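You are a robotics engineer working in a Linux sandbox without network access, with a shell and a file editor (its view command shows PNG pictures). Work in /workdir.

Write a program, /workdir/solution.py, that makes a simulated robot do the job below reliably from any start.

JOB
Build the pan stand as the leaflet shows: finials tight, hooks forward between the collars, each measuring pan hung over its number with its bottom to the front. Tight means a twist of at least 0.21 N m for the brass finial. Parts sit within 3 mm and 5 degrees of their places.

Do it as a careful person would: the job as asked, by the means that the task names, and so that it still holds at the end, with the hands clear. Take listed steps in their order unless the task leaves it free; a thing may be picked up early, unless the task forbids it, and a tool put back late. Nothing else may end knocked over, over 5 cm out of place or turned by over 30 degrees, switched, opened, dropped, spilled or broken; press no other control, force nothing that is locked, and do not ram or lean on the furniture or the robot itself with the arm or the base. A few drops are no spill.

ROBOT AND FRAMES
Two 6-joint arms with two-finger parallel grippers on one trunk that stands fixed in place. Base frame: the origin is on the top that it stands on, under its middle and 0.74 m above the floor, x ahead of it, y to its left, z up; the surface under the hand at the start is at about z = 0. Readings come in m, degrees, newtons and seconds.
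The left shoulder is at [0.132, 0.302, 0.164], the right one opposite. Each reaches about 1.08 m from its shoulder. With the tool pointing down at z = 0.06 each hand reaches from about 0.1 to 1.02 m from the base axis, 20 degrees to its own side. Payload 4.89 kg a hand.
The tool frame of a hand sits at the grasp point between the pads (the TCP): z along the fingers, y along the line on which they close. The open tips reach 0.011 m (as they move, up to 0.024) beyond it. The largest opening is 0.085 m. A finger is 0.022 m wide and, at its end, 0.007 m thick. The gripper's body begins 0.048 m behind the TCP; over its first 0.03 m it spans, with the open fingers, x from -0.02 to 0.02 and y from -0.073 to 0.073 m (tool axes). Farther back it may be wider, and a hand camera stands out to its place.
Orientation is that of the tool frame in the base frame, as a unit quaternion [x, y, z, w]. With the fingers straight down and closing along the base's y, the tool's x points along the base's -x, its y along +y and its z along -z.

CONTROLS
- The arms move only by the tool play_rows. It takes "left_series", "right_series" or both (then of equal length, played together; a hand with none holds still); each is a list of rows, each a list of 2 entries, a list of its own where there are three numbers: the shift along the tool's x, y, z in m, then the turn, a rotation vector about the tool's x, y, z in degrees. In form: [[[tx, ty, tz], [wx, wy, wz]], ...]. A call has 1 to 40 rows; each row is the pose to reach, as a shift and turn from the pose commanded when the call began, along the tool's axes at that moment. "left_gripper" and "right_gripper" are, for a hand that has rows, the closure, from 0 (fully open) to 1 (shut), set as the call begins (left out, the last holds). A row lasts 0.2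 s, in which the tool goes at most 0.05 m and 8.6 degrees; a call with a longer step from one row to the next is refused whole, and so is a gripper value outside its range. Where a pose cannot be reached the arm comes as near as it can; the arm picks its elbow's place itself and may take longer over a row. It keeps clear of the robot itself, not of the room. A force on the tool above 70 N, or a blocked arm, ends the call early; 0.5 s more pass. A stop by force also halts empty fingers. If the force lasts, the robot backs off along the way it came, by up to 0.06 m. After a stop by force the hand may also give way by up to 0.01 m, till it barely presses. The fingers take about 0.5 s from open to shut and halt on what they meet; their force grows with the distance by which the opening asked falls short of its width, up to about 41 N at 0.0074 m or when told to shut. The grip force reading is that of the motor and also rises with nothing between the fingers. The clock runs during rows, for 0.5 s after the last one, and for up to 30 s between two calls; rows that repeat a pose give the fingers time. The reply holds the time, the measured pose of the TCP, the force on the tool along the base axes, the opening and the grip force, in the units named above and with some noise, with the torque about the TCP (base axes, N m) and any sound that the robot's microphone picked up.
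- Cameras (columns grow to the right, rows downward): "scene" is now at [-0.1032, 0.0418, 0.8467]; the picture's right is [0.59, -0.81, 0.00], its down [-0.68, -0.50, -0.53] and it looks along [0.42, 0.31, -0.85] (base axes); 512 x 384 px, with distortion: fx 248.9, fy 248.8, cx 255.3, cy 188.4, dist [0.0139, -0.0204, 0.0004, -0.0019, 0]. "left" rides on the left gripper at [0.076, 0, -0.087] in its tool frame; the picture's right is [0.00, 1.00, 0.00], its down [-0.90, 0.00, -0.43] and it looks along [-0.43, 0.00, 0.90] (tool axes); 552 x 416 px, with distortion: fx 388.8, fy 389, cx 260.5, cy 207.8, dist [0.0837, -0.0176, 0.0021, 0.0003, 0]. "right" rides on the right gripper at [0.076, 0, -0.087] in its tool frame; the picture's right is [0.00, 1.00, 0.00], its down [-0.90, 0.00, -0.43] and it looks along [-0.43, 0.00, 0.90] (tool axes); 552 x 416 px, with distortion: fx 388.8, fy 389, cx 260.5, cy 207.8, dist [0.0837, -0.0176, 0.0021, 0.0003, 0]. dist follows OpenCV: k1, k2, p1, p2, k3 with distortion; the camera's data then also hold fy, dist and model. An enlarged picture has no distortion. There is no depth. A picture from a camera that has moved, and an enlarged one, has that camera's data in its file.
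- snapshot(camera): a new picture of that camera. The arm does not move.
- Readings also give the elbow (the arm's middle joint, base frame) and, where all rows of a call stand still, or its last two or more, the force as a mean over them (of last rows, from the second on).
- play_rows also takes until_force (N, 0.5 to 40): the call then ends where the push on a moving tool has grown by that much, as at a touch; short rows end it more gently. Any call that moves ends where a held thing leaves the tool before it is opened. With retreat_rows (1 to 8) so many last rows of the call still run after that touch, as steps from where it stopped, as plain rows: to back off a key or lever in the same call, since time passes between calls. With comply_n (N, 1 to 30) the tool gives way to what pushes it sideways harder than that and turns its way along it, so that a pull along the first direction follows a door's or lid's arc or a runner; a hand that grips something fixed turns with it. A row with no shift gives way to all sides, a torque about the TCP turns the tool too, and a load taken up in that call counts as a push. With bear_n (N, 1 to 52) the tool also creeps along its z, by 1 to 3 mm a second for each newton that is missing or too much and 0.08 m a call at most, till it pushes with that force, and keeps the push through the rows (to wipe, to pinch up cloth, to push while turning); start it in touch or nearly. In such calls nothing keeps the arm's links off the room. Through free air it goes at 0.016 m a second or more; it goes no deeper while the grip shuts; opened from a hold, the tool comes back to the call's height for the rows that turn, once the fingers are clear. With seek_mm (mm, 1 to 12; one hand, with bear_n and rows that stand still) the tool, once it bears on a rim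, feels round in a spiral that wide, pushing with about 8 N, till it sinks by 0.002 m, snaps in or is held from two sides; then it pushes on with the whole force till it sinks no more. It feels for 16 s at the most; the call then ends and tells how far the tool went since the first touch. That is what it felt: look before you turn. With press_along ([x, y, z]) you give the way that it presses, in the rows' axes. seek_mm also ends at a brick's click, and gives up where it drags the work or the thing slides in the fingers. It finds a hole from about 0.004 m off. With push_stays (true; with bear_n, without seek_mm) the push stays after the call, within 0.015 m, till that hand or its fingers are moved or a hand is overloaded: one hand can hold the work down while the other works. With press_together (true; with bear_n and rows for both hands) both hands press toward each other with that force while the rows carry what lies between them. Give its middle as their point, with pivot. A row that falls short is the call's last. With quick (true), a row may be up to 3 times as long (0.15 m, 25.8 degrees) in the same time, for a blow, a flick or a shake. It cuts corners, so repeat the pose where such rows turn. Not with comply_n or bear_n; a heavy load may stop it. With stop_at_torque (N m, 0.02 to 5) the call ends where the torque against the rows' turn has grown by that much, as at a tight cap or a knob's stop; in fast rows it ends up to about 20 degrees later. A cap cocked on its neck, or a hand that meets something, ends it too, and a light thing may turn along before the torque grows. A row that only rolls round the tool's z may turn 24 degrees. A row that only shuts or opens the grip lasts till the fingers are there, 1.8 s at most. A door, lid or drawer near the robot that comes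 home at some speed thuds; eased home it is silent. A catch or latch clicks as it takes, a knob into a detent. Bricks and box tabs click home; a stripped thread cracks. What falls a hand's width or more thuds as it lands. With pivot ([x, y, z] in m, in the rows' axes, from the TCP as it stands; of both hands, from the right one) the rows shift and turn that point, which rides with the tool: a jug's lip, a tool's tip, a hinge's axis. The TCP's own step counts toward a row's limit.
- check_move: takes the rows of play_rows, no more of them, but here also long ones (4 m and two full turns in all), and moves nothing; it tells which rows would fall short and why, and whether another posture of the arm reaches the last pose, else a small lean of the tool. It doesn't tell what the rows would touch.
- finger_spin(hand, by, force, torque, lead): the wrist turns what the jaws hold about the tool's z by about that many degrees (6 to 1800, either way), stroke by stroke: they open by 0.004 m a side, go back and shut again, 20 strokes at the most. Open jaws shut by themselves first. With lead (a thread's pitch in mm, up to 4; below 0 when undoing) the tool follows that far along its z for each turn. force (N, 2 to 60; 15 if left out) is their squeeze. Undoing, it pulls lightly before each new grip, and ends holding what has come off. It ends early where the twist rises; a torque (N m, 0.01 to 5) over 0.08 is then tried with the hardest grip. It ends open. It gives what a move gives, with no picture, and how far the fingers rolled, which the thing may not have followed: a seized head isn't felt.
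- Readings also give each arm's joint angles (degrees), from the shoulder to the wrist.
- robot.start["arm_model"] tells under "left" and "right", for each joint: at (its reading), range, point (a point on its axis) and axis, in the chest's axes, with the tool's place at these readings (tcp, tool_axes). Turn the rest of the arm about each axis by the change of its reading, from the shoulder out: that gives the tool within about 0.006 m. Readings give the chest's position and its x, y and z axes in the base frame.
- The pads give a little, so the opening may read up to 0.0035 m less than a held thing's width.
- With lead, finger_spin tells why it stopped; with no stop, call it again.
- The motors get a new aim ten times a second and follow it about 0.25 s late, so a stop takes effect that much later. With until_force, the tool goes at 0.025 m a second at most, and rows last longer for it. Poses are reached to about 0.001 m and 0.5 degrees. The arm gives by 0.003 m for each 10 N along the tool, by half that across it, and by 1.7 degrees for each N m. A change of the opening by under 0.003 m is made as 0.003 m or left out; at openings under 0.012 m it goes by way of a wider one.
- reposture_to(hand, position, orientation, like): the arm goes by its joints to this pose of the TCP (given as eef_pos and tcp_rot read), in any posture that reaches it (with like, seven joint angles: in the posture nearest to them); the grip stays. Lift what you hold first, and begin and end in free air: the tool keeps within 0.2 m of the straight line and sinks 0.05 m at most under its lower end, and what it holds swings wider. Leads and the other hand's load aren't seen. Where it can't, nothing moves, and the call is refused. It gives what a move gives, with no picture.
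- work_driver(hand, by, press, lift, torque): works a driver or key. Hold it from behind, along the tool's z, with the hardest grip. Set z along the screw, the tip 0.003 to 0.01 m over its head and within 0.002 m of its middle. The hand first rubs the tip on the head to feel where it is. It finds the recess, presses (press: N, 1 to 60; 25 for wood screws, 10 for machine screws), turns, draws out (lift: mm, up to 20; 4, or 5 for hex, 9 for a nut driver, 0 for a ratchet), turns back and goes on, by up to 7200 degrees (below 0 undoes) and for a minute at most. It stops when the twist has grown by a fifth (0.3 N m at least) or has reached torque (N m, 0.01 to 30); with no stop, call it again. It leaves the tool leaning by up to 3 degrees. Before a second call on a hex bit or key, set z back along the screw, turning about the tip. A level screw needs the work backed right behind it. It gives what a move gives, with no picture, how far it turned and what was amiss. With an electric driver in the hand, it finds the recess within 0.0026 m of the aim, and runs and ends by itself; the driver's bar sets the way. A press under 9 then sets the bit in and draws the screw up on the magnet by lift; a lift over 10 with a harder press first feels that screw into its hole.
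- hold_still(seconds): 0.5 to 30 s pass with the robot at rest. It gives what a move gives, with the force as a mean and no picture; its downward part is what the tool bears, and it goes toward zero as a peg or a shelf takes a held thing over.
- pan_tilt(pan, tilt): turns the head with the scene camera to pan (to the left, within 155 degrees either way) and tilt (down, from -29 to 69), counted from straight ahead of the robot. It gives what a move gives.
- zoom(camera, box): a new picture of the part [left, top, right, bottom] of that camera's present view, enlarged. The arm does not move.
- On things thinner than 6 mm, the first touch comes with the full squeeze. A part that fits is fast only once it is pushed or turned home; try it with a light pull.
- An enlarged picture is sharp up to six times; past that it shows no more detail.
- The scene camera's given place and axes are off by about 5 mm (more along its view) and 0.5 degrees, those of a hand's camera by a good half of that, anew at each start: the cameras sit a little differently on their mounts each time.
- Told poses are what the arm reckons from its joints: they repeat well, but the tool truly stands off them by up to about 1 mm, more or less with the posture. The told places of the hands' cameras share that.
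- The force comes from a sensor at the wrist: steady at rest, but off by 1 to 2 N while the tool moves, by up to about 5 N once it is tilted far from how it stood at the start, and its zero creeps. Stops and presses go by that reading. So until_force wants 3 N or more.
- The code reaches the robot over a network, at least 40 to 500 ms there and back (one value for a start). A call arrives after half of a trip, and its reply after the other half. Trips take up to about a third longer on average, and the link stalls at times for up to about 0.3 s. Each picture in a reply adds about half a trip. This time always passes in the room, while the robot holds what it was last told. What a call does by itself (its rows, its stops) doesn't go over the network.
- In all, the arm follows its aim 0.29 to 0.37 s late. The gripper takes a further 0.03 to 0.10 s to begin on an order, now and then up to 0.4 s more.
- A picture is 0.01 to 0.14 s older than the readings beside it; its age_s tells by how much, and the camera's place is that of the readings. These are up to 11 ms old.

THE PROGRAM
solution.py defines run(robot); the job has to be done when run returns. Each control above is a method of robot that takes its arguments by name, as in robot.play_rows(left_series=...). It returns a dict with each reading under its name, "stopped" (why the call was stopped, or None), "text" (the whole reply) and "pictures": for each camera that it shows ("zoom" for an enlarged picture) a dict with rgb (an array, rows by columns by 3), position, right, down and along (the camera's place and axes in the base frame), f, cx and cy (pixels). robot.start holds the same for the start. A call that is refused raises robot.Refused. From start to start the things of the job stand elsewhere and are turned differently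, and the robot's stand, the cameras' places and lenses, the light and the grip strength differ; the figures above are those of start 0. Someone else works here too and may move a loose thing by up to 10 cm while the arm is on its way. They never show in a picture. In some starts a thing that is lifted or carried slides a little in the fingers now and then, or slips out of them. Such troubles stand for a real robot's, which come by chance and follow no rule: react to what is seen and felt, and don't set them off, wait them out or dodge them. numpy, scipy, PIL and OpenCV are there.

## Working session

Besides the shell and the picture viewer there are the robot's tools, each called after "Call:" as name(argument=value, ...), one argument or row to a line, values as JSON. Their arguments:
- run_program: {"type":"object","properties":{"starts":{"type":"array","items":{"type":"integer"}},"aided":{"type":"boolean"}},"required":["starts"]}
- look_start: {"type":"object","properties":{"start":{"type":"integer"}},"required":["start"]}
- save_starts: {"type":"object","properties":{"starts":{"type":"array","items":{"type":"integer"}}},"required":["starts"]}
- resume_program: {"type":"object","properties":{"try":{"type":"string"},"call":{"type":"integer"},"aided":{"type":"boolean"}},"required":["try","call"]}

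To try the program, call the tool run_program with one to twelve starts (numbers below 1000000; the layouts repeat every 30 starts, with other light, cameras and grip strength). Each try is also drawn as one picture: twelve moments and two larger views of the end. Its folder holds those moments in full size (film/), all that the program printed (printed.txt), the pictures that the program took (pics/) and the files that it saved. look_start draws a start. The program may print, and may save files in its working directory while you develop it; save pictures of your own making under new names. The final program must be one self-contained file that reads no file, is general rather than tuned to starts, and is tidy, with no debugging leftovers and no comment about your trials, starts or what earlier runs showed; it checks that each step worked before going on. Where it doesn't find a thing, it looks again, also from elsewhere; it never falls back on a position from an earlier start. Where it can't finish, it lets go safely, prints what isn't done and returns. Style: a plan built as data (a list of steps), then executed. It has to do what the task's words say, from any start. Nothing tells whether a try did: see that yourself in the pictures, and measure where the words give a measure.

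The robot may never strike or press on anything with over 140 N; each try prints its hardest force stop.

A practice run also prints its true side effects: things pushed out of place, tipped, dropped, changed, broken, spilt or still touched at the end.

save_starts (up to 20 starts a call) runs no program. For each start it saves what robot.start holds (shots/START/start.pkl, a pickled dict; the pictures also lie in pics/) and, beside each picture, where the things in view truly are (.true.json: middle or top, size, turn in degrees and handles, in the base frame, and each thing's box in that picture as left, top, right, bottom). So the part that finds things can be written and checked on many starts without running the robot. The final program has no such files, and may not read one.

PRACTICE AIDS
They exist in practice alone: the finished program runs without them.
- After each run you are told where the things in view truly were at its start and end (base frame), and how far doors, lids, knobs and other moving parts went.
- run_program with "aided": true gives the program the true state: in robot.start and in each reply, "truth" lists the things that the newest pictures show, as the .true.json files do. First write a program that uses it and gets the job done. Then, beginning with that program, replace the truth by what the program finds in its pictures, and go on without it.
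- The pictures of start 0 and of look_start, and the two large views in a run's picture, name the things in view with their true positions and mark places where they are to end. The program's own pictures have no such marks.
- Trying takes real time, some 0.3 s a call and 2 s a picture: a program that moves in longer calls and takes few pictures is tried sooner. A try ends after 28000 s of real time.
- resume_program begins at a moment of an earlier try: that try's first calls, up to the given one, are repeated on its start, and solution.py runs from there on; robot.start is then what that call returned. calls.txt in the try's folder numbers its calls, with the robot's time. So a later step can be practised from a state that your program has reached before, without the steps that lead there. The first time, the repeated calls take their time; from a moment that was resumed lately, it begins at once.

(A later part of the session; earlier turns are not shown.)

```bash
cd /workdir; cat src/20_kinematics.py src/30_motion.py src/60_bench.py
```

```text
# ---------------------------------------------------------------- the arms' model

CAMERA = Pose([0.076, 0, -0.087], np.array([[0, 1, 0], [-0.9026, 0, -0.4305], [-0.4305, 0, 0.9026]]).T)
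JOINTS = [0, 1, 3, 4, 5, 6]


class Kinematics:
    """Joint angles to poses and back, and the arm's bulk as a set of balls."""

    def __init__(self, start, name):
        model, chest = start['arm_model'][name], np.array(start['chest position'])
        self.mirror = np.array([1, 1 if name == 'left' else -1, 1])
        self.at = np.array(model['at'])[JOINTS]
        self.limits = np.array(model['range'])[JOINTS]
        self.points = np.array(model['point'])[JOINTS] + chest
        self.axes = unit(np.array(model['axis'])[JOINTS])
        axes = Rotation.from_matrix(np.array(model['tool_axes']).T).as_matrix()
        self.tool = Pose(np.array(model['tcp']) + chest, axes)
        base, shoulder, elbow, wrist, knuckle, flange = self.points
        side = -self.mirror[1] * self.axes[1]
        self.offset = (knuckle - base) @ side
        upper, fore = (v - side * (v @ side) for v in (elbow - shoulder, wrist - elbow))
        self.upper, self.fore = np.linalg.norm(upper), np.linalg.norm(fore)
        self.link = abs((flange - knuckle) @ self.axes[4])
        self.hand = (self.tool.p - knuckle) @ axes[:, 2]
        centre = self.tool.p - self.hand * axes[:, 2]
        links = [(0, balls(base - 0.12 * Z, base + 0.02 * Z, 0.066)),
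                 (1, balls(shoulder - 0.08 * side, shoulder + 0.018 * side, 0.064)),
                 (1, balls(shoulder, shoulder + upper, 0.05)),
                 (2, balls(elbow + 0.01 * side, elbow + 0.14 * side, 0.062)),
                 (2, balls(elbow, wrist, 0.044)),
                 (2, balls(wrist, wrist, 0.066)),
                 (3, balls(wrist - 0.028 * side, wrist + 0.128 * side, 0.047)),
                 (4, balls(knuckle - 0.25 * (centre - knuckle), centre, 0.046)),
                 (4, balls(centre - 0.02 * axes[:, 2], centre + 0.09 * axes[:, 2], 0.045))]
        self.link_of = np.concatenate([np.full(len(b), k) for k, b in links])
        self.arm = np.vstack([b for _, b in links])
        self.palm = np.vstack([balls([0, 0, -0.14], [0, 0, -0.085], 0.04),
                               balls([0, -0.053, -0.066], [0, 0.053, -0.066], 0.022),
                               balls([0.04, 0, -0.13], [0.076, 0, -0.1], 0.014),
                               balls([0.081, -0.008, -0.098], [0.081, 0.008, -0.098], 0.026)])

    def frames(self, q):
        """For rows of joint angles, how each link is turned and shifted from the model's stance."""
        q = np.radians(np.atleast_2d(q) - self.at)
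        R, t, out = np.tile(np.eye(3), (len(q), 1, 1)), np.zeros((len(q), 3)), []
        for k in range(6):
            r = Rotation.from_rotvec(q[:, k, None] * self.axes[k]).as_matrix()
            t = t + np.einsum('nij,nj->ni', R, self.points[k] - r @ self.points[k])
            R = R @ r
            out.append((R, t))
        return out

    def poses(self, q):
        return [Pose(t, R) @ self.tool for R, t in zip(*self.frames(q)[5])]

    def solve(self, pose):
        """The joint angles for a pose with the elbow up, or None."""
        x, y, z = np.outer(self.mirror, self.mirror) * pose.R.T
        centre = self.mirror * (pose.p - self.points[0]) - self.hand * z
        far = np.hypot(*centre[:2])
        if far < self.offset + 0.03:
            return None
        heading = np.arctan2(centre[1], centre[0]) + np.arcsin(self.offset / far)
        out = np.array([np.cos(heading), np.sin(heading), 0])
        left = np.cross(Z, out)
        link = unit(np.cross(z, left))
        wrist = centre - self.link * link
        reach = np.hypot(wrist @ out, wrist[2])
        bend = (reach ** 2 - self.upper ** 2 - self.fore ** 2) / (2 * self.upper * self.fore)
        if abs(bend) > 0.97:
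            return None
        elbow = np.arccos(bend)
        lift = np.arctan2(wrist @ out, wrist[2]) - np.arctan2(self.fore * np.sin(elbow), self.upper + self.fore * bend)
        q = np.degrees([-heading, lift, elbow, lift + elbow + np.arctan2(link[2], link @ out),
                        np.arccos(-z @ left), np.arctan2(-link @ y, -link @ x)])
        inside = np.all(q > self.limits[:, 0] + 4) and np.all(q < self.limits[:, 1] - 4)
        return q if inside and 15 < q[4] < 165 else None

    def bow(self, a, b):
        """By how much the joints have to deviate half way between two stances for the tool to keep to a straight line."""
        first, middle, last = self.poses([a, (a + b) / 2, b])
        q = self.solve(Pose((first.p + last.p) / 2, middle.R))
        return np.zeros(6) if q is None or np.abs(q - (a + b) / 2).max() > 40 else q - (a + b) / 2

    def bulk(self, q, load=None):
        """For rows of joint angles, the centres of the balls of the arm and its load; their radii; their links."""
        hand = self.palm if load is None else np.vstack([self.palm, load])
        model = np.vstack([self.arm, np.c_[self.tool @ hand[:, :3], hand[:, 3]]])
        link_of = np.r_[self.link_of, np.full(len(hand), 5)]
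        at = [np.einsum('nij,mj->nmi', R, model[link_of == k, :3]) + t[:, None] for k, (R, t) in enumerate(self.frames(q))]
        return np.concatenate(at, axis=1), model[:, 3], link_of

    def clearance(self, q, obstacles, load=None, grace=0.0):
        """The least room (m, up to 0.05) between the arm, with what it carries, and the obstacles or itself.
        The shoulder is given some grace."""
        at, radius, link_of = self.bulk(q, load)
        radius = radius - grace * (link_of == 1)
        room, middle = np.full(len(at), 0.05), at.mean(0)
        sweep = np.linalg.norm(at - middle, axis=-1).max(0) + radius + 0.05
        for solid in obstacles:
            near = (link_of > 0) & (solid.distance(middle) < sweep)
            if near.any():
                room = np.minimum(room, (solid.distance(at[:, near]) - radius[near]).min(1))
        for a, b in ((link_of <= 1, link_of >= 3), (link_of == 2, link_of == 5)):
            apart = np.linalg.norm(at[:, a, None] - at[:, None, b], axis=-1) - radius[a, None] - radius[b]
            room = np.minimum(room, apart.min((1, 2)))
        return room


# ---------------------------------------------------------------- moving an arm

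FULL_OPENING = 0.0853
ROOM = 0.012
GIVE = np.array([0.00015, 0.00015, 0.0003])


def finger_tip(opening):
    """How far the finger tips reach beyond the TCP at an opening."""
    return float(np.interp(opening, [0, 0.02, 0.04, 0.06, 0.075, FULL_OPENING],
                           [0.024, 0.0237, 0.022, 0.0186, 0.0147, 0.011]))


def finger_balls(opening):
    y, tip, rods = opening / 2, finger_tip(opening), []
    for s in (-1, 1):
        rods += [balls([x, s * (y + 0.0036), tip - 0.004], [x, s * (y + 0.0036), tip - 0.024], 0.004) for x in (-0.0075, 0, 0.0075)]
        rods += [balls([x, s * (y + 0.007), tip - 0.028], [x, s * (y + 0.007), tip - 0.038], 0.007) for x in (-0.005, 0.005)]
        for x in (-0.006, 0.006):
            joint = [x, s * (y + 0.0246), tip - 0.051]
            rods += [balls([x, s * (y + 0.009), tip - 0.04], joint, 0.008), balls(joint, [x, s * 0.058, -0.068], 0.008),
                     balls([2 * x, s * (y + 0.0066), tip - 0.0455], [2 * x, s * (y / 2 + 0.01), -0.055], 0.008)]
    return np.vstack(rods)


def eased(count):
    """Shares of a way, slow at both ends."""
    return (1 - np.cos(np.pi * np.arange(1, count + 1) / count)) / 2


def along(leg, shares):
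    """Joint angles at shares of a leg, which is given by its two ends and its bow."""
    a, b, bow = leg
    return a + np.outer(shares, b - a) + np.outer(4 * shares * (1 - shares), bow)


class Hand:
    """One hand: readings, straight moves, and planned moves that keep off the obstacles."""

    def __init__(self, robot, name, home, obstacles):
        self.robot, self.name, self.home, self.obstacles = robot, name, home, obstacles
        self.kin = Kinematics(robot.start, name)
        self.load = None
        self.read(robot.start)
        self.aim = self.pose

    def read(self, reply):
        own = {key.split('_', 1)[1]: np.array(value) for key, value in reply.items() if key.startswith(self.name + '_')}
        self.pose = Pose(own['eef_pos'], Rotation.from_quat(own['tcp_rot']).as_matrix())
        self.q, self.opening = own['joint angles'][JOINTS], float(own['opening'])
        self.force, self.torque = own['wrist_force'], own['torque']
        return reply

    def solids(self):
        """Some boxes round the arm as it stands."""
        at, radius, _ = self.kin.bulk(self.q, [0, 0, -0.02, 0.07])
        corners = 1000 * np.hstack([at[0] - radius[:, None], at[0] + radius[:, None]])
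        return [block(rows[:, :3].min(0), rows[:, 3:].max(0)) for rows in np.array_split(corners, 12)]

    def play(self, poses, opening=None, **options):
        """Plays poses as rows. Returns why it stopped early, or None."""
        if opening is not None:
            options[self.name + '_gripper'] = float(np.clip(1 - opening / FULL_OPENING, 0, 1))
        for k in range(0, len(poses), 40):
            way = [self.aim] + poses[k:k + 40]
            steps = [self.aim.inv() @ pose for pose in way[1:]]
            rows = [[s.p.tolist(), Rotation.from_matrix(s.R).as_rotvec(degrees=True).tolist()] for s in steps]
            reply = self.read(self.robot.play_rows(**{self.name + '_series': rows}, **options))
            self.aim = way[-1]
            if 'bear_n' in options:
                self.aim = self.pose @ Pose(-GIVE * (self.force @ self.pose.R))
            elif 'out of reach' in reply['text']:
                self.aim = self.pose
            elif reply['stopped']:
                passed = [a.toward(b, s) for a, b in zip(way, way[1:]) for s in np.linspace(0, 1, 9)]
                self.aim = min(passed, key=lambda pose: np.dot(pose.gap(self.pose), [1, 0.001]))
                if self.aim.gap(self.pose)[0] > 0.003:
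                    self.aim = self.pose
            if self.load is not None and (self.opening < 0.002 or 'left the tool' in reply['text']):
                self.load = None
                raise Slipped('what was held has slipped out of the fingers')
            if reply['stopped']:
                return reply['stopped']
        return None

    def line(self, goal, speed=0.1, **options):
        """Moves straight to a pose."""
        far, degrees = self.aim.gap(goal)
        count = int(np.ceil(np.pi / 2 * max(far / (0.2 * speed), degrees / 7, 0.6)))
        return self.play([self.aim.toward(goal, s) for s in eased(count)] + [goal], **options)

    def grip(self, opening):
        """Drives the fingers toward an opening and returns the opening that they reach."""
        self.play([self.aim] * 3, opening=opening)
        return self.opening

    def route(self, goal, opening=None, start=None, load=None):
        """The legs of a way to a pose (from here or a start), or None if no way with room is found.
        A load is kept low and away from the table's edge, on straight legs if that can be done."""
        begin, end = self.q if start is None else self.kin.solve(start), self.kin.solve(goal)
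        if begin is None or end is None:
            return None
        bulk = [rows for rows in (finger_balls(self.opening if opening is None else opening), self.load, load) if rows is not None]
        start, obstacles, laden, bulk = start or self.pose, self.obstacles(), len(bulk) > 1, np.vstack(bulk)
        # Swinging inward, the shoulder may pass closer than swinging out, so that it cannot get shut in.
        grace = 0.004 * (end[0] > begin[0])
        first, last = self.kin.clearance([begin, end], obstacles, bulk, grace)
        if last < 0.002:
            return None

        places, front = {}, max(start.p[0], goal.p[0])
        fronts = (0, front, front + 0.025, front + 0.06, 0.55) if laden else (0, 0.42, 0.48, 0.55)

        def variants(pose, q):
            out = {tuple(q): pose.p}
            for z, x in itertools.product((pose.p[2], pose.p[2] + 0.025 * laden, pose.p[2] + 0.06, 0.22, 0.3, 0.34), fronts):
                place = np.array([max(x, pose.p[0]), pose.p[1], z])
                if pose.p[2] <= z <= 0.34 and all(np.abs(place - other).max() > 0.01 for other in out.values()):
                    other = self.kin.solve(Pose(place, pose.R))
                    if other is not None:
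                        out[tuple(other)] = place
            places.update(out)
            return out

        def cost(way):
            if not laden:
                return np.linalg.norm(np.diff(way, axis=0)[:, :5], axis=1).sum()
            stops = np.array([places[q] for q in way])
            return np.linalg.norm(np.diff(stops, axis=0), axis=1) @ (1 + 5 * (stops[1:, 2] + stops[:-1, 2])) + 5 * stops[:, 0].max()

        @functools.lru_cache(None)
        def leg(a, b, straight):
            a, b = np.array(a), np.array(b)
            bow = self.kin.bow(a, b) * straight
            count = int(((np.abs(b - a) + 3 * np.abs(bow)) * [1, 1, 1, 0.6, 0.6, 0.5]).max() / 1.5) + 2
            q, need = along((a, b, bow), np.linspace(0, 1, count)), np.full(count, ROOM)
            for edge, room in ((begin, first), (end, last)):
                need = np.minimum(need, room - 0.001 + 0.0006 * np.abs(q - edge).max(1))
            return np.all(self.kin.clearance(q, obstacles, bulk, grace) >= need) and (a, b, bow)

        ways = [(tuple(begin), a, b, tuple(end)) for a, b in itertools.product(variants(start, begin), variants(goal, end))]
        for straight, way in itertools.product((True, False) if laden else [False], sorted(ways, key=cost)):
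            if all(leg(way[k], way[k + 1], straight) for k in (0, 2, 1)):
                return [leg(a, b, straight) for a, b in zip(way, way[1:]) if a != b] or [leg(way[0], way[3], False)]
        return None

    def go(self, goal, speed=0.2, opening=None):
        """Moves to a pose by a way that keeps off all that is known."""
        legs = self.route(goal, opening)
        if legs is None:
            raise Trouble('no free way to %s' % goal)
        poses = []
        for leg in legs:
            stops = self.kin.poses(along(leg, np.linspace(0, 1, 13)))
            far, degrees = 12 * np.max([u.gap(v) for u, v in zip(stops, stops[1:])], axis=0)
            poses += self.kin.poses(along(leg, eased(int(np.ceil(np.pi / 2 * max(far / (0.2 * speed), degrees / 7.5, 1))))))
        stopped = self.play(poses[:-1] + [goal, goal], opening)
        if stopped:
            raise Trouble(stopped)
        for _ in range(3):
            far, degrees = self.pose.gap(goal)
            if far < 0.0012 and degrees < 0.55:
                return
            self.aim = self.pose
            self.line(goal, 0.05)
        if self.pose.gap(goal)[0] > 0.004:
            raise Trouble('the arm fell short of %s' % goal)



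# ---------------------------------------------------------------- knowing where things are

def camera_over(point, distance, lean=0.0, side=0.0, roll=0.0):
    """The tool pose whose camera looks at a point from above, leaning toward a side (degrees from +x)."""
    camera = Pose(point + distance * Z, turn(Z, roll) @ np.array([Y, X, -Z]).T)
    return camera.turned(turn(Z, side) @ Y, lean, point) @ CAMERA.inv()


class Bench:
    """The hand, its camera, and all that is known about the things on the table."""

    def __init__(self, robot):
        self.robot, self.parts = robot, kit()
        self.foot, self.rail = self.parts['foot'], self.parts['rail']
        self.hooks = [part for part in self.parts.values() if part.shape is HOOK]
        self.fixtures = [block([-900, -2000, -900], [900, 2000, 0]), block([-160, -40, 0], [0, 40, 900]),
                         block([-900, 0, 720], [100, 2000, 800])]
        self.wall = self.held = self.grip = None
        self.overviews, self.before, self.blocked, self.idle = [], [], [], []
        self.hand = Hand(robot, 'left', Pose([0.48, 0.9, 0.33], down(45)), self.obstacles)
        self.other = Hand(robot, 'right', Pose([0.48, -0.45, 0.33], down(0)), self.obstacles)
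        self.lens = View(robot.start['pictures']['left'])
        self.mount = self.hand.pose.inv() @ self.lens.pose

    def obstacles(self, but=()):
        placed = [part for part in self.parts.values() if part.pose is not None and part not in (self.held, *but)]
        return self.fixtures + self.idle + [solid for part in placed for solid in part.solids()]

    def room(self, tool, opening, but=()):
        """The room round the arm at a pose. The fingers may come closer than the rest."""
        q = self.hand.kin.solve(tool)
        if q is None or any(np.dot(tool.gap(other), [1, 0.0003]) < near for other, near in self.blocked):
            return -1.0
        obstacles, fingers = self.obstacles(but), finger_balls(opening)
        centres = tool @ fingers[:, :3]
        gap = min((solid.distance(centres) - fingers[:, 3]).min() for solid in obstacles)
        return float(min(self.hand.kin.clearance(q, obstacles)[0], 0.008 + 2.5 * gap))

    def look(self, at=None):
        """A picture from the hand's camera, enlarged round some points if they are given."""
        tool = self.hand.pose
        if at is None:
            picture = self.robot.snapshot(camera='left')['pictures']['left']
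        else:
            pixels = self.lens.project(at, tool @ self.mount)
            low, high = pixels.min(0), pixels.max(0)
            half = self.lens.size / 2 * np.clip(((high - low + 24) / self.lens.size).max(), 0.25, 0.98)
            middle = np.clip((low + high) / 2, half, self.lens.size - half)
            picture = self.robot.zoom(camera='left', box=np.r_[middle - half, middle + half].round().tolist())['pictures']['zoom']
        view = View(picture, tool @ self.mount, finger_screens(tool, self.hand.opening))
        view.tool = tool
        return view

    def look_from(self, tools, at=None):
        """A picture from the first of some tool poses that the arm can get to, or None."""
        for tool in tools:
            if self.room(tool, self.hand.opening) > ROOM and self.hand.route(tool):
                self.hand.go(tool)
                return self.look(at)
        return None

    def look_at(self, point, distance, roll=0.0):
        """A picture of a place, from as nearly above as the arm can get, or None."""
        leans = [(0, 0)] + list(itertools.product((15, 28, 42), (0, -45, -90, 45, 90, 180)))
        return self.look_from(camera_over(np.array(point, float), share * distance, *lean, roll + more)
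                              for more in (0, 60, -60) for lean in leans for share in (1, 0.82))

    def refit(self, part, views, slack=None, pivot=(0, 0, 0)):
        """Brings a part's pose up to date if the pictures show it about there. A pan's wall mirrors what
        it stands on and may show no edges."""
        pose = fit(views, part.shape, part.pose, slack or part.slack, frame=Pose(part.pose @ pivot))
        if part.score(views, pose) < part.enough * (0.68 if part.rivals else 1) or self.outdone(part, views, pose):
            return False
        part.pose = pose
        return True

    def floor(self, points):
        """The height of the board or the table under points."""
        boards = [part.solids()[0] for name, part in self.parts.items() if 'board' in name and part.pose is not None]
        return 0.012 * np.any([board.distance(points * [1, 1, 0] + 0.006 * Z) < 0 for board in boards], axis=0)

    def outdone(self, part, views, pose):
        """Whether the same kind of part in another size fits a place better."""
        for other in part.rivals:
            guess = pose.shifted((other.levels[0] - part.levels[0]) * max(pose.R[2, 2], 0) * Z)
            if other.score(views, fit(views, other.shape, guess, part.slack, spreads=(0.4, 0, 0))) > part.score(views, pose):
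                return True
        return False

    def spot(self, part, views, centre, reach):
        """Searches pictures for a part within reach of a place."""
        twins = [other.pose.p for other in self.parts.values()
                 if other.shape is part.shape and other is not part and other.pose is not None]
        size = part.size + np.hypot(*part.middle[:2])
        scanners = [Scanner(views, Pose([*centre[:2], z]), reach, size, part.cell) for z in part.levels]
        guesses = [guess for scanner in scanners for _, guess in scanner.scan(part.shape, part.yaws, 4)]
        poses = [fit(views, part.shape, guess, part.slack, spreads=(0.4, 0, 0)) for guess in guesses]
        poses = [part.unshifted(views, pose) for pose in poses if all(np.linalg.norm(pose.p - twin) > 0.012 for twin in twins)
                 and (len(part.levels) == 1 or part is self.rail or abs(pose.p[2] - min(part.levels) - self.floor(pose.p)) < 0.008)]
        scores = np.array([part.score(views, pose) for pose in poses])
        for k in np.argsort(-scores):
            if scores[k] >= part.enough and not self.outdone(part, views, poses[k]):
                part.pose = poses[k]
                return True
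        return False

    def search(self, part, centre=None, reach=0.15):
        """Looks for a part round a place (its last one if none is given), from one side after another."""
        centre = np.array([*(part.pose.p if centre is None else centre)[:2], part.levels[0] + part.top])
        distance = 0.42 - centre[2] if part.cell > 0.001 else 0.2
        for offset in ((0.04, 0, 0), (0.12, 0, 0), (0.02, 0.11, 0), (0.02, -0.11, 0), (-0.06, 0, 0)):
            view = self.look_at(centre + np.array(offset) * distance / 0.4, distance)
            if view and self.spot(part, [view], centre, reach):
                return view
        raise Trouble('the %s is not to be seen' % part.name)

    def park_right_arm(self):
        if self.other.line(self.other.home, 0.16):
            raise Trouble('the right arm is still in the way')
        self.idle = self.other.solids()

    def change_hands(self):
        """Parks the hand at work and lets the other one take over."""
        self.hand.go(self.hand.home, opening=FULL_OPENING)
        self.hand, self.other, self.idle = self.other, self.hand, self.hand.solids()

    def find_wall(self):
        """The wall behind the robot meets the table in a dark line."""
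        xs, ys = np.arange(-0.42, -0.16, 0.002), np.arange(-0.55, -0.1, 0.005)
        grid = np.stack([*np.meshgrid(xs, ys, indexing='ij'), np.zeros((len(xs), len(ys)))], -1)
        for pan in (-110, -125, -95):
            self.robot.pan_tilt(pan=pan, tilt=69)
            view = View(self.robot.snapshot(camera='scene')['pictures']['scene'])
            shade = np.median(view.sample(view.rgb, view.project(grid)).mean(2), axis=1)
            dip = 1 - shade[7:-7] / np.minimum(shade[:-14], shade[14:])
            if dip.max() > 0.1:
                self.wall = xs[7 + dip.argmax()] + 0.004
                self.fixtures.append(block([-900, -2000, 0], [self.wall * 1000, 2000, 2000]))
                self.robot.pan_tilt(pan=32, tilt=52)
                return
        raise Trouble('the wall behind the arm is not to be seen')

    def survey(self):
        """Finds the boards and the foot, and on the boards the parts."""
        parts, x = self.parts, self.wall + 0.63
        views = [view for view in (self.look_at([x, y, 0], 0.42) for y in (0.4, 0.14)) if view]
        self.find(parts['hook board'], views, [x, 0.12], 0.2)
        board = parts['hook board']
        for k, y in enumerate((0.05, -0.05), 1):
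            parts['post %d' % k].rest(board, Pose([-0.1, y, 0.012]))
        for k, y in enumerate((-0.072, -0.024, 0.024, 0.072), 1):
            parts['hook %d' % k].rest(board, Pose([0, y, 0.075]))
        for k, y in enumerate((-0.05, 0.05), 1):
            self.find(parts['finial %d' % k], views, board.pose @ [0.095, y, 0], 0.05)
        views += [view for view in (self.look_at(p, 0.42) for p in ([x + 0.1, 0.5, 0], [x, 0.8, 0])) if view]
        self.find(self.foot, views, [x - 0.08, 0.47], (0.16, 0.22))
        self.find(self.rail, views, [x + 0.08, 0.5], (0.15, 0.22))
        self.find(parts['rail board'], views, [x + 0.08, self.foot.pose.p[1]], (0.1, 0.12))
        self.find(parts['pan board'], views, [x, 0.82], 0.2)
        board = parts['pan board'].pose
        edge = [board.p[0] - 0.205, 0.54, 0]
        self.fixtures += [block([-120, 0, 0], [0, 1000, 300]).placed(Pose(edge, turn(Y, -25))),
                          block([-600, 0, 0], [-125, 1000, 272]).placed(Pose(edge))]
        for name in PANS:
            self.spot(parts[name], views, board.p, (0.22, 0.18))
        self.overviews = views

    def find(self, part, views, centre, reach):
        if not self.spot(part, views, centre, reach):
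            self.search(part, centre, np.add(reach, 0.08))

    def calibrate(self):
        """Learns how the camera really sits on the hand, from pictures of a socket with the hand rolled."""
        for y in (-0.16, 0.16, -0.16):
            place = self.foot.pose @ [0.05, 0.62 * y, 0]
            place[0] = max(place[0], self.wall + 0.6)
            stances = [(0.25, -10), (0.25, 110), (0.15, 140), (0.15, 30), (0.15, -80), (0.25, -130)]
            views = [self.look_from(Pose(place + (z + up) * Z + out * X, down(yaw)) for up in (0, 0.05) for out in (0, 0.05))
                     for z, yaw in stances]
            views = [view for view in views if view]
            if len(views) < 4:
                continue
            every, pose = views + self.overviews, self.foot.pose
            pose = fit(every, FOOT, pose.levelled(), [5, 5, 0, 0, 0, 1], [3, 3, 6, 0.4, 0.4, 0.4], (1, 0.5, 0.2))
            pose = fit(every, FOOT_MARKS, pose, [3, 3, 0, 0, 0, 1], [3, 3, 3, 0.4, 0.4, 0.4], (0.1, 0, 0))
            if min(support([view], FOOT_MARKS, pose) for view in views) > 0.4:
                self.mount, self.foot.pose = views[0].tool.inv() @ views[0].pose, pose
                for name, part in self.parts.items():
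                    if 'board' in name:
                        part.pose = part.pose.levelled()
                        self.refit(part, self.overviews, self.foot.slack)
                    elif part.base is None and part.pose is not None and part is not self.foot:
                        self.refit(part, self.overviews)
                return
            self.overviews = [self.search(self.foot)]
        raise Trouble('the pictures of the foot do not agree')
```

```bash
cd /workdir; dev/rec.sh 041 10 2>&1 | awk '/^--- /{p=($2!="041_start176")} p' | cut -c1-200 | awk '!seen[$0]++' | head -110
```

```text
--- 041_start174
 refit finial 1 [0, 1, 3, 4] 0.00 FAILED [0. 0. 0.] mm [0. 0. 0.] deg
The pan stand is built.
--- 041_start175
 move left finial 2 [446 129 53][180 0. 180] to [436 39 12 ][0. 0. 0.]
--- 041_start177
 refit finial 1 [0, 1, 3, 4] 0.00 FAILED [ 1.8 -4 0. ] mm [0. 0. 0.] deg
 SLIP finial 2 at [476 251 63]
  ch (438 210)53.9 |
 study finial 2 [438 210 20] v94 0.46 up[-0.67 0.56 -0.48] [435 210 11]
 move left finial 2 [447 209 33][ 102 -0. -145] to [472 17 30][ 0. -60 180]
 study finial 2 [486 17 23] v100 0.56 up[ 0.86 0.1 -0.49] [488 19 22]
 move left finial 2 [501 15 39][ 1.47 49 -166] to [486 17 12 ][0. 0. 0.]
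 SLIP hook 4 at [459 305 114]
  ch (360 321)53.3 (390 142)6.6 |
 study hook 4 [360 321 20] v125 0.53 up[-0.78 0.01 -0.62] [357 321 35]
 move left hook 4 [366 322 57][ 81 10 -151 ] to [ 485 -123 9][123 23 105]
 study hook 4 [357 321 35] v129 0.54 up[-0.78 0. -0.62] [332 329 35]
 move left hook 4 [364 319 46][163 -44 179] to [509 11 43][85 54 82]
 study hook 4 [486 17 32] v133 0.63 up[ 0.01 -1. 0.02] [500 45 19]
 move left hook 4 [531 23 35 ][ 125 -55 -178] to [406 136 75 ][-5 0. 0. ]
 SLIP 40 ml pan at [494 801 114]
  ch (456 789)119.6 (363 316)20.5 |
 study 40 ml pan [456 789 20] v195 0.58 up[0.01 0.02 1. ] [456 790 26]
--- 041_start178
 SLIP rail at [530 472 53]
  ch (515 372)12.6 |
 study rail [515 372 20] v73 0.70 up[ 0.03 -0. 1. ] [530 470 8]
 move left rail [533 401 26][ -86 11 -178] to [470 419 25 ][ -0.11 -90 0. ]
 SLIP 60 ml pan at [457 419 136]
  ch (536 403)83.6 (370 344)24.9 (140 639)7.2 |
 study 60 ml pan [536 403 20] v192 0.64 up[-0.33 0.01 -0.94] [551 397 12]
 move left 60 ml pan [524 395 33][-132 1.85 158] to [405 741 37][ 0. 10 90]
 study 60 ml pan [436 759 32] v198 0.58 up[ 0. -0. -1.] [430 733 29]
 move left 60 ml pan [416 710 40][ 9 19 -170] to [417 728 37][31 8 97]
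 study 60 ml pan [436 759 35] v202 0.16 up[ 0. -0.01 1. ] [460 732 28]
 refit 80 ml pan [205, 206, 207, 208, 209, 210] 0.15 FAILED [-6 -5 0. ] mm [-4 0. 0. ] deg
  ch (444 811)177.0 (522 681)26.2 (500 396)15.0 (427 708)11.8 |
 study 60 ml pan [443 811 20] v211 0.26 up[0. 0.02 1. ] [434 810 27]
 study 60 ml pan [522 681 20] v214 0.36 up[-0.17 -0.98 -0.06] [557 700 22]
 study 60 ml pan [500 396 20] v217 0.07 up[0.38 0.93 0.02] [519 375 10]
 study 60 ml pan [427 708 20] v220 0.11 up[-0.08 -0.01 -1. ] [428 731 32]
 study 60 ml pan [430 733 29] v223 0.13 up[-0.2 0.97 -0.16] [436 763 37]
 study 60 ml pan [473 699 28] v226 0.60 up[-0. 0.03 -1. ] [473 696 29]
 move left 60 ml pan [442 708 45][-162 0.29 -179] to [405 740 36][ 2 9 105]
 study 60 ml pan [436 759 35] v230 0.54 up[-0.01 0.02 -1. ] [437 740 29]
 move left 60 ml pan [410 722 38][-84 0. 179] to [405 740 36][ 2 9 105]
 study 60 ml pan [436 759 35] v234 0.47 up[-0.2 0.98 -0. ] [436 766 33]
 move left 60 ml pan [401 757 49][ -82 20 -160 ] to [407 -90 32][-120 0. 0.]
 SLIP 60 ml pan at [471 -92 84]
 refit 80 ml pan [240, 241, 242, 243, 244, 245] 0.02 FAILED [0. 0.4 0. ] mm [0.04 0. 0. ] deg
  ch (448 -86)168.4 (463 825)46.4 |
 study 60 ml pan [448 -86 20] v246 0.67 up[0.02 0. 1. ] [436 -91 15]
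 refit 80 ml pan [260] 0.07 FAILED [6 5 0. ] mm [-0.28 0. 0. ] deg
80 ml pan: the 80 ml pan is not where it was
  ch (376 441)5.2 |
 study 80 ml pan [376 441 20] v267 0.06 up[ 0.47 0.85 -0.24] [405 416 9]
 study 80 ml pan [456 708 29] v270 0.09 up[-0.05 0. 1. ] [455 706 29]
 study 80 ml pan [392 499 132] v273 0.25 up[ 0.76 -0.65 -0.07] [417 480 104]
 study 80 ml pan [437 814 29] v276 0.62 up[0.01 0. 1. ] [437 814 28]
--- 041_start179
--- 041_start180
 SLIP 40 ml pan at [488 800 90]
  ch (471 799)82.5 (151 866)11.3 (155 627)6.0 (375 325)5.8 |
 study 40 ml pan [471 799 20] v150 0.62 up[0.02 0.02 1. ] [463 798 26]
--- 041_start181
 move left rail [447 331 43][ 75 -0. 179] to [478 425 25 ][0.08 0. 0. ]
 move left finial 2 [481 146 56][180 0. 180] to [475 45 12 ][0. 0. 0.]
--- 041_start182
 move left finial 2 [483 234 37][-180 -11 180] to [476 144 12 ][0. 0. 0.]
 SLIP hook 1 at [466 422 115]
  ch (386 394)19.5 (369 174)7.5 (368 112)6.4 (368 245)6.3 |
 study hook 1 [386 394 20] v126 -0.02 up[-0.9 0.08 0.44] [410 421 9]
 study hook 1 [369 174 20] v129 0.15 up[ 0.99 -0.03 0.1 ] [383 161 30]
 study hook 1 [368 112 20] v132 0.26 up[-0.88 -0. -0.47] [391 94 29]
 study hook 1 [368 245 20] v135 0.30 up[ 0.81 -0.02 0.59] [390 270 29]
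 study hook 1 [399 112 51] v138 0.24 up[0.87 0.23 0.44] [390 101 46]
 study hook 1 [330 644 213] v141 0.36 up[-0.51 0.06 0.86] [319 643 216]
hook 4: the hook 1 is not to be found
  ch (386 395)19.5 (369 173)7.7 (369 112)7.1 |
 study hook 1 [386 395 20] v150 0.24 up[ 0.47 0.72 -0.52] [383 378 45]
 study hook 1 [369 173 20] v153 0.13 up[-0.85 -0.43 -0.31] [396 188 24]
 study hook 1 [369 112 20] v156 0.18 up[ 0.04 -0. 1. ] [398 108 47]
 study hook 1 [399 112 51] v159 0.34 up[-1. -0.03 0.04] [387 106 51]
 study hook 1 [330 644 213] v162 0.39 up[-0.55 0.09 0.83] [318 642 217]
  ch (387 394)19.3 (368 175)7.2 (367 112)5.7 |
 study hook 1 [387 394 20] v171 -0.02 up[-0.9 0.08 0.44] [410 421 9]
 study hook 1 [368 175 20] v174 0.22 up[-0.66 -0.04 0.75] [386 184 41]
 study hook 1 [367 112 20] v177 0.18 up[-0.04 -0.01 1. ] [396 114 48]
 study hook 1 [399 112 51] v180 0.20 up[-0.12 0.22 0.97] [382 103 47]
 study hook 1 [330 644 213] v183 0.35 up[-0.54 0.06 0.84] [319 642 216]
  ch (386 395)18.9 (368 175)7.3 (366 112)6.2 (369 242)5.6 |
 study hook 1 [386 395 20] v192 -0.03 up[-0.9 0.08 0.43] [410 421 9]
 study hook 1 [368 175 20] v195 -0.06 up[-0.79 0.04 0.62] [386 186 42]
 study hook 1 [366 112 20] v198 0.18 up[-0.03 -0.02 1. ] [396 107 50]
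 study hook 1 [369 242 20] v201 0.12 up[0.16 0.48 0.86] [392 250 34]
 study hook 1 [399 112 51] v204 0.32 up[-1. -0.03 0.05] [387 107 50]
 study hook 1 [330 644 213] v207 0.36 up[-0.56 0.09 0.83] [318 642 216]
  ch (387 394)19.3 (366 175)6.1 (366 111)5.3 |
 study hook 1 [387 394 20] v216 -0.04 up[ 0.45 0.45 -0.77] [384 375 41]
 study hook 1 [366 175 20] v219 -0.02 up[-0.74 -0.05 0.67] [386 183 42]
 study hook 1 [366 111 20] v222 0.17 up[-0.03 -0. 1. ] [396 116 49]
 study hook 1 [399 112 51] v225 0.27 up[-1. -0.03 0.06] [387 106 50]
 study hook 1 [330 644 213] v228 0.33 up[ 0.13 -0.23 0.96] [317 625 216]
80 ml pan: there is no hook for it
Not done: hook 4, 80 ml pan
--- 041_start183
 move left rail [450 429 43][ 64 -0. -179] to [463 518 25 ][3 0. 0. ]
 move left finial 2 [484 212 37][-150 -11 180] to [493 117 12 ][0. 0. 0.]
 SLIP finial 2 at [494 463 62]
```

```bash
cd /workdir; cat src/65_finding.py src/50_parts.py
```

```text
# ---------------------------------------------------------------- finding what has fallen or been moved

def tumble(part, views, point):
    """Poses, any way up and near a point, at which a part's edges lie on those in some pictures."""
    cell, poses = 0.001 if part.size < 0.04 else 0.002, []
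    yaws, sights = np.arange(0, 360, np.degrees(3.4 * cell / part.size)), part.sights()
    for view in views[:2]:
        frame = Pose(point, onto(Z, view.pose.p - point))
        scanner = Scanner([view], frame, 0.018 + 0.25 * part.size, part.size, cell)
        found = [scanner.scan(part.shape, yaws, 1, Pose(R=onto(way, Z)) @ Pose(-part.middle))[0] for way in sights]
        guesses = []
        for _, guess in sorted(found, key=lambda pair: -pair[0]):
            if len(guesses) < 14 and all(guess.gap(other)[1] > 20 for other in guesses):
                guesses.append(guess)
        poses += [fit(views, part.shape, guess, (2, 2, 9, 7, 7, 0.12 / part.size), spreads=(1, 0.3, 0),
                      frame=Pose(guess @ part.middle, frame.R)) for guess in guesses]
    poses = sorted((part.unshifted(views, pose) for pose in poses), key=lambda pose: -part.score(views, pose))
    return [fit(views, part.shape, pose, (2, 2, 2, 4, 4, 4), spreads=(0.6, 0.3, 0, 0), frame=Pose(pose @ part.middle))
            for pose in poses[:7]]


class Finder(Bench):

    def loose(self, but=None):
        """The parts of the stand, bar the foot, whose places are known."""
        return [part for part in self.parts.values() if part.lies and part.pose is not None and part is not but]

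    def look_round(self):
        """Takes pictures of the whole table, to tell later what has changed on it."""
        first, last = (self.parts[name].pose.p[1] for name in ('hook board', 'pan board'))
        points = np.linspace([self.wall + 0.63, last, 0], [self.wall + 0.63, first - 0.1, 0], 6)
        self.hand.grip(FULL_OPENING)
        views = [self.look_from(camera_over(point, distance, lean) for lean in (9 + 11 * (k % 2), 28, 0) for distance in (0.42, 0.37))
                 for k, point in enumerate(points)]
        self.before = [view for view in views if view]

    def review(self, views):
        """Notes which of the things on the table have been knocked aside."""
        for part in self.parts.values():
            if part.pose is not None and part.base is None and part.cell > 0.001 and angle(part.pose.R[:, 2], Z) < 5:
                old = part.pose
                if self.refit(part, views) or (part.lies and self.spot(part, views, old.p, 0.08)):
                    part.pose = part.pose if np.dot(old.gap(part.pose), [1, 0.001]) > 0.003 else old

    def changes(self, part):
        """Takes those pictures anew; returns them and the places where something of a part's size has turned up,
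        each with whether that is plain to see."""
        xs, ys = np.arange(0.12, self.wall + 0.82, 0.003), np.arange(-0.3, 1.15, 0.003)
        grid = np.stack([*np.meshgrid(xs, ys, indexing='ij'), np.full((len(xs), len(ys)), 0.02)], -1)
        self.hand.grip(FULL_OPENING)
        pairs = [(old, view) for old in self.before for view in [self.look_from([old.tool])] if view]
        views, news, seen = [view for _, view in pairs], np.zeros(grid.shape[:2]), np.zeros(grid.shape[:2])
        bodies = [other.pose @ other.skin for other in self.loose(part)]
        self.review(views)
        bodies += [other.pose @ other.skin for other in self.loose(part)]
        for old, view in pairs:
            fingers = [screen.edges(view.pose.p, 0.02)[:, :3] for screen in view.screens]
            pixels, bare = view.project(grid), view.bare(bodies + fingers)
            news += view.inside(pixels) * view.sample(cv2.blur(view.news(old) * bare, (3, 3)), pixels)
            seen += view.inside(pixels) * view.sample(bare, pixels)
        news, places = news / (seen + 0.5), []
        for _ in range(4):
            place = grid[np.unravel_index(cv2.GaussianBlur(news, (0, 0), min(part.size, 0.06) / 0.006).argmax(), news.shape)]
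            for _ in range(6):
                near = np.linalg.norm(grid - place, axis=2) < 1.15 * part.size + 0.005
                place = np.average(grid[near], 0, news[near] + 1e-9)
            print('   change', place, round(news[near].sum(), 1))
            if news[near].sum() > 5:
                places.append((place, news[near].sum() > 18))
            news[near] = 0
        return views, places

    def study(self, part, point):
        """The score and the pose of a part near a point, any way up or in a likely pose, from pictures from three sides."""
        near, views = max(0.19, 2.3 * part.size), []
        screens = [solid for other in self.loose(part) for solid in other.solids()] + self.parts['hook board'].solids()[1:]
        leans = [(0, 0)] + list(itertools.product((30, 15, 45), (-70, 70, 0, -35, 35, -120, 120)))
        tools = [camera_over(point, distance, *lean, roll) for distance in sorted({near, max(near, 0.3), 0.41})
                 for lean in leans for roll in (0, 60, -60)]
        tools.sort(key=lambda tool: any(screen.hides(point[None], tool @ CAMERA.p)[0] for screen in screens))
        self.hand.grip(FULL_OPENING)
        for _ in range(3):
            view = self.look_from((tool for tool in tools if all(angle(tool @ CAMERA.p - point, view.pose.p - point) > 24 for view in views)),
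                                  point + 0.4 * near * np.array([X, Y, -X, -Y]))
            if view:
                view.screens += screens
                views.append(view)

        def merit(pose, likely):
            gap = min(solid.distance(pose @ part.skin).min() for solid in self.obstacles([part]))
            taken = any(np.linalg.norm(pose @ part.middle - other.pose @ other.middle) < 0.012 for other in self.loose(part))
            odd = 0.15 * (gap > 0.005) + 0.3 * (gap < -0.004)
            shown = 1 - np.mean([np.any([screen.hides(pose @ part.skin, view.pose.p) for screen in screens], 0) for view in views])
            return part.score(views, pose) * min(shown / 0.55, 1) + (0.05 if likely else -odd) - taken, pose

        if len(views) < 2:
            return 0, None
        seeds = [pose for pose in part.likely if np.linalg.norm(pose @ part.middle - point) < 0.05]
        fits = [merit(fit(views, part.shape, pose, (4, 6, 3, 4, 6, 4), frame=Pose(pose @ part.middle)), True) for pose in seeds]
        if not any(score > 0.55 for score, _ in fits):
            fits += [merit(pose, False) for pose in tumble(part, views, point)]
        return max(fits, key=lambda pair: pair[0])

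    def accept(self, part, pose):
        """Notes a pose, with the part's x upward or else forward if it is alike all round, and trued if it lies flat."""
        middle, R = pose @ part.middle, max(pose.R @ part.likes, key=lambda R: R[:, 0] @ [0.2, 0, 1])
        if part.size < 0.1 and angle(R[:, 2], Z) < 4:
            R = onto(R[:, 2], Z) @ R
        part.rest(None, Pose(middle - R @ part.middle, R))

    def locate(self, part, hint=None):
        """Finds a part again: near a hinted pose, where the table has changed, where it was or was to go, or round about."""
        def places():
            if hint is not None:
                part.likely.insert(0, hint)
                yield hint @ part.middle, True
            views[:], changed = self.changes(part)
            yield from changed
            yield from ((pose @ part.middle, False) for pose in part.likely if pose is not hint)
            if part.origin is not None and part.cell > 0.001 and self.spot(part, views, part.origin.p, 0.16):
                yield part.pose @ part.middle, False

        best, views = (0, None), []
        part.lose()
        for place, plain in places():
            part.lose()
            score, pose = self.study(part, place)
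            if score > max(best[0], 0.33 if plain else 0.43):
                best = score, pose
            if best[0] > 0.43:
                break
        if best[1] is None:
            raise Trouble('the %s is not to be found' % part.name)
        self.accept(part, best[1])
        self.before = views or self.before


# ---------------------------------------------------------------- the parts (shapes in mm, places in m)

def square(x, y, half, low, high):
    return block([x - half, y - half, low], [x + half, y + half, high])


def circle(centre, radius, axis=Z):
    return rod(centre, centre, radius, axis)


def mat(a, b):
    return [block([-a, -b, 12], [a, b, 12]), block([-a - 3, -b - 3, 0], [a + 3, b + 3, 11.9], drawn=False)]


def pan(radius, depth):
    """Origin in the middle of the bottom's outside, z out of it, x along the handle."""
    ring, face = radius + HANDLE, 3 - depth
    return [circle([0, 0, 0], radius - 0.7), rod([0, 0, -depth], [0, 0, -0.8], radius),
            block([radius - 1, -5.5, -depth + 0.1], [ring - 8, 5.5, face - 0.1]),
            rod([ring, 0, -depth], [ring, 0, face], 10.7), circle([ring, 0, face], 6.7), circle([ring, 0, -depth], 6.7)]


HANDLE = 51.9
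SOCKETS = (-160, 160)
FLOOR = 0.0213
SEATS = (-108, -36, 36, 108)
WIRE = np.array([[10.5, 0, -14.7], [10.5, 0, -41.7], [21, 0, -49.6], [36.1, 0, -37.6]])
PANS = {'25 ml pan': (19.5, 24.1), '40 ml pan': (22.4, 28.7), '60 ml pan': (25.4, 32.8), '80 ml pan': (28.6, 34.5)}

FOOT_MARKS = [block([34, -145, 22.2], [54.2, 145, 22.2])] + \
             [s for y in SOCKETS for s in (square(0, y, 14.1, 22, 47), square(0, y, 9.6, 47, 47))]
FOOT = [block([-59.7, -184.5, 0], [59.7, 184.5, 21.5])] + FOOT_MARKS
POST = [square(0, 0, 8, 0, 200), rod([0, 0, 199], [0, 0, 220.4], 3.95), circle([0, 0, 222], 3)]
BAR = [block([-6.85, -171.8, -6.85], [6.85, 171.8, 6.85])] + \
      [block([-8.75, y + d - 1.7, -8.75], [8.75, y + d + 1.7, 8.75]) for y in SEATS for d in (-10.5, 10.5)]
HOLES = [circle([0, y, z], 4.9) for y in SOCKETS for z in (-7, 7)] + [block([-7, -172, -7], [7, 172, 7], drawn=False)]
FINIAL = [rod([0, 0, 4.3], [0, 0, 14.6], 13.1), ball([0, 0, 23.7], 7.7), rod([0, 0, 0], [0, 0, 4.5], 7.5), circle([0, 0, 0], 4),
          rod([0, 0, 14], [0, 0, 19], 5, drawn=False)]
HOOK = [block([-9.4, -6.85, -2], [9.4, 6.85, 0]), block([7.4, -6.8, -22.3], [10, 6.8, -0.5]),
        block([-10, -6.8, -14.4], [-7.4, 6.8, -0.5])] + [rod(a, b, 1.1) for a, b in zip(WIRE, WIRE[1:])]
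HOOK_BOARD = mat(135, 115) + [block([-7, -100, 59], [7, 100, 72.8])] + \
             [solid for s in (-1, 1) for solid in (block([-10, s * 100, 12], [10, s * 107.6, 73]), square(-100, s * 50, 14, 12, 36))]
PAN_BOARD = mat(165, 110)
RAIL_BOARD = mat(30, 185) + [block([-25, y - 5, 12], [25, y + 5, 18]) for y in (-72, 72)]


class Part:
    """A thing on the table: its shape, how it is told from others, how it can lie, and where it is.

    levels, yaws and cell set the grid on which it is sought as it lies at first, slack how far a fit may move it.
    likes are the turns that leave it as it is. pinches are pairs of points (mm) that the pads can press.
    lies are the ways to set it down, the most useful first, each with the lean from which it settles into it."""

    def __init__(self, name, shape, telling=None, enough=0.4, levels=(0,), yaws=range(-40, 41, 2), cell=0.004,
                 slack=(8, 8, 1, 0.3, 0.3, 3), likes=(np.eye(3),), pinches=(), lies=()):
        self.name, self.shape, self.telling, self.enough = name, shape, telling, enough
        self.levels, self.yaws, self.cell, self.slack = levels, list(yaws), cell, slack
        self.likes, self.pinches, self.lies = np.array(likes), np.array(pinches) / 1000, list(lies)
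        self.skin = np.vstack([solid.edges(np.array([50, 0.3, 0]), 0.004) for solid in shape])[:, :3]
        self.top, self.middle = self.skin[:, 2].max(), (self.skin.min(0) + self.skin.max(0)) / 2
        self.size = np.linalg.norm(self.skin - self.middle, axis=1).max()
        self.base = self.local = self.origin = None
        self.rivals, self.likely = [], []

    @property
    def pose(self):
        return self.base.pose @ self.local if self.base else self.local

    @pose.setter
    def pose(self, pose):
        self.local = self.base.pose.inv() @ pose if self.base else pose

    def rest(self, base, local):
        """Lets the part ride on another one (or on none) at a pose in that one's frame."""
        self.base, self.local = base, local

    def lose(self):
        self.rest(None, None)

    def solids(self, pose=None):
        return [solid.placed(pose or self.pose) for solid in self.shape if solid.half.min() > 0]

    def score(self, views, pose):
        whole = support(views, self.shape, pose)
        return whole if self.telling is None else min(whole, support(views, self.telling, pose))

    def unshifted(self, views, pose):
        """The best of a pose and, for the rail, those at which its collars are mistaken for one another."""
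        if self.shape is not BAR:
            return pose
        return max((pose @ Pose(y / 1000 * Y) for y in (0, 21, -21, 51, -51, 72, -72, 93, -93)), key=lambda pose: self.score(views, pose))

    def sights(self):
        """Directions from which the part looks different, some 14 degrees apart."""
        z, a = np.linspace(1, -1, 1500), 2.4 * np.arange(1500)
        kept = np.zeros((0, 3))
        for way in np.c_[np.sqrt(1 - z * z) * np.cos(a), np.sqrt(1 - z * z) * np.sin(a), z]:
            if not np.any(self.likes @ way @ kept.T > 0.97):
                kept = np.vstack([kept, way])
        return kept


def across(middle, way, width):
    return [np.add(middle, side * width / 2 * np.asarray(way)) for side in (-1, 1)]


def kit():
    """All the things of the job, by name."""
    quarters, outward = range(0, 360, 90), turn(Y, 90)
    parts = [Part('foot', FOOT, slack=(8, 8, 0, 0, 0, 3)), Part('hook board', HOOK_BOARD, enough=0.35),
             Part('pan board', PAN_BOARD, enough=0.6), Part('rail board', RAIL_BOARD)]
    parts += [Part('rail', BAR, enough=0.3, levels=(0.009, 0.027), yaws=np.arange(-90, 90, 1.5), cell=0.002,
                   slack=(8, 8, 8, 3, 3, 3), likes=[turn(Y, a) @ turn(X, b) for a in quarters for b in (0, 180)],
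                   pinches=[across([0, y, 0], way, 14) for y in (0, -65, 65) for way in (X, Z)], lies=[(np.eye(3), 10)])]
    parts += [Part('post %d' % k, POST, enough=0.35, levels=(0.012,), yaws=range(-45, 45, 6), cell=0.001,
                   slack=(2, 2, 0, 1.5, 1.5, 3), likes=[turn(Z, a) for a in quarters],
                   pinches=[across([0, 0, z], way, 16) for z in (104, 135, 75) for way in (Y, X)],
                   lies=[(outward.T, 10)]) for k in (1, 2)]
    parts += [Part('finial %d' % k, FINIAL, enough=0.42, levels=(0.012, 0), yaws=[0], cell=0.002,
                   slack=(5, 5, 0, 0, 0, 0), likes=[turn(Z, a) for a in range(0, 360, 3)],
                   pinches=[across([0, 0, 11], turn(Z, a) @ Y, 27.5) for a in (0, 30, -30, 60, -60, 90)]
                   + [across([0, 0, 15.7], Z, 31.4), across([0, 0, 26], Y, 15.4)],
                   lies=[(np.eye(3), 14), (turn(Y, 120) @ turn(Z, 180), 30)]) for k in (1, 2)]
    parts += [Part('hook %d' % k, HOOK, enough=0.25, levels=(0.075,), yaws=range(-20, 21, 4), cell=0.001,
                   slack=(2, 4, 0, 0.3, 1, 2),
                   pinches=[across([0, 0, -6], X, 20), across([0, 0, -7], Y, 14), [[-10, 0, -14.4], [10, 0, 0]]]
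                   + [[[x, 0, 0], [22, 0, -51]] for x in (-10, 10)],
                   lies=[(outward @ turn(Z, a), 55) for a in (90, -90)]) for k in (1, 2, 3, 4)]
    pans = [Part(name, pan(radius, depth), pan(radius, depth)[:2], 0.38, (depth / 1000 + 0.012, depth / 1000),
                 range(0, 360, 4), 0.002, (5, 5, 0, 0, 0, 4),
                 pinches=[across([0, 0, -0.4 * depth], turn(Z, a) @ Y, 2 * radius) for a in range(0, 180, 20)]
                 + [across([0, 0, -depth / 2], Z, depth), across([radius + 20, 0, 1.5 - depth], Y, 11)],
                 lies=[(turn(Z, 180), 40)] + [(outward @ turn(Z, a), 15) for a in (80, -80, 115, -115)] + [(turn(Z, 90) @ turn(X, 180), 30)])
            for name, (radius, depth) in PANS.items()]
    for part in pans:
        part.rivals = [other for other in pans if other is not part]
    return {part.name: part for part in parts + pans}
```

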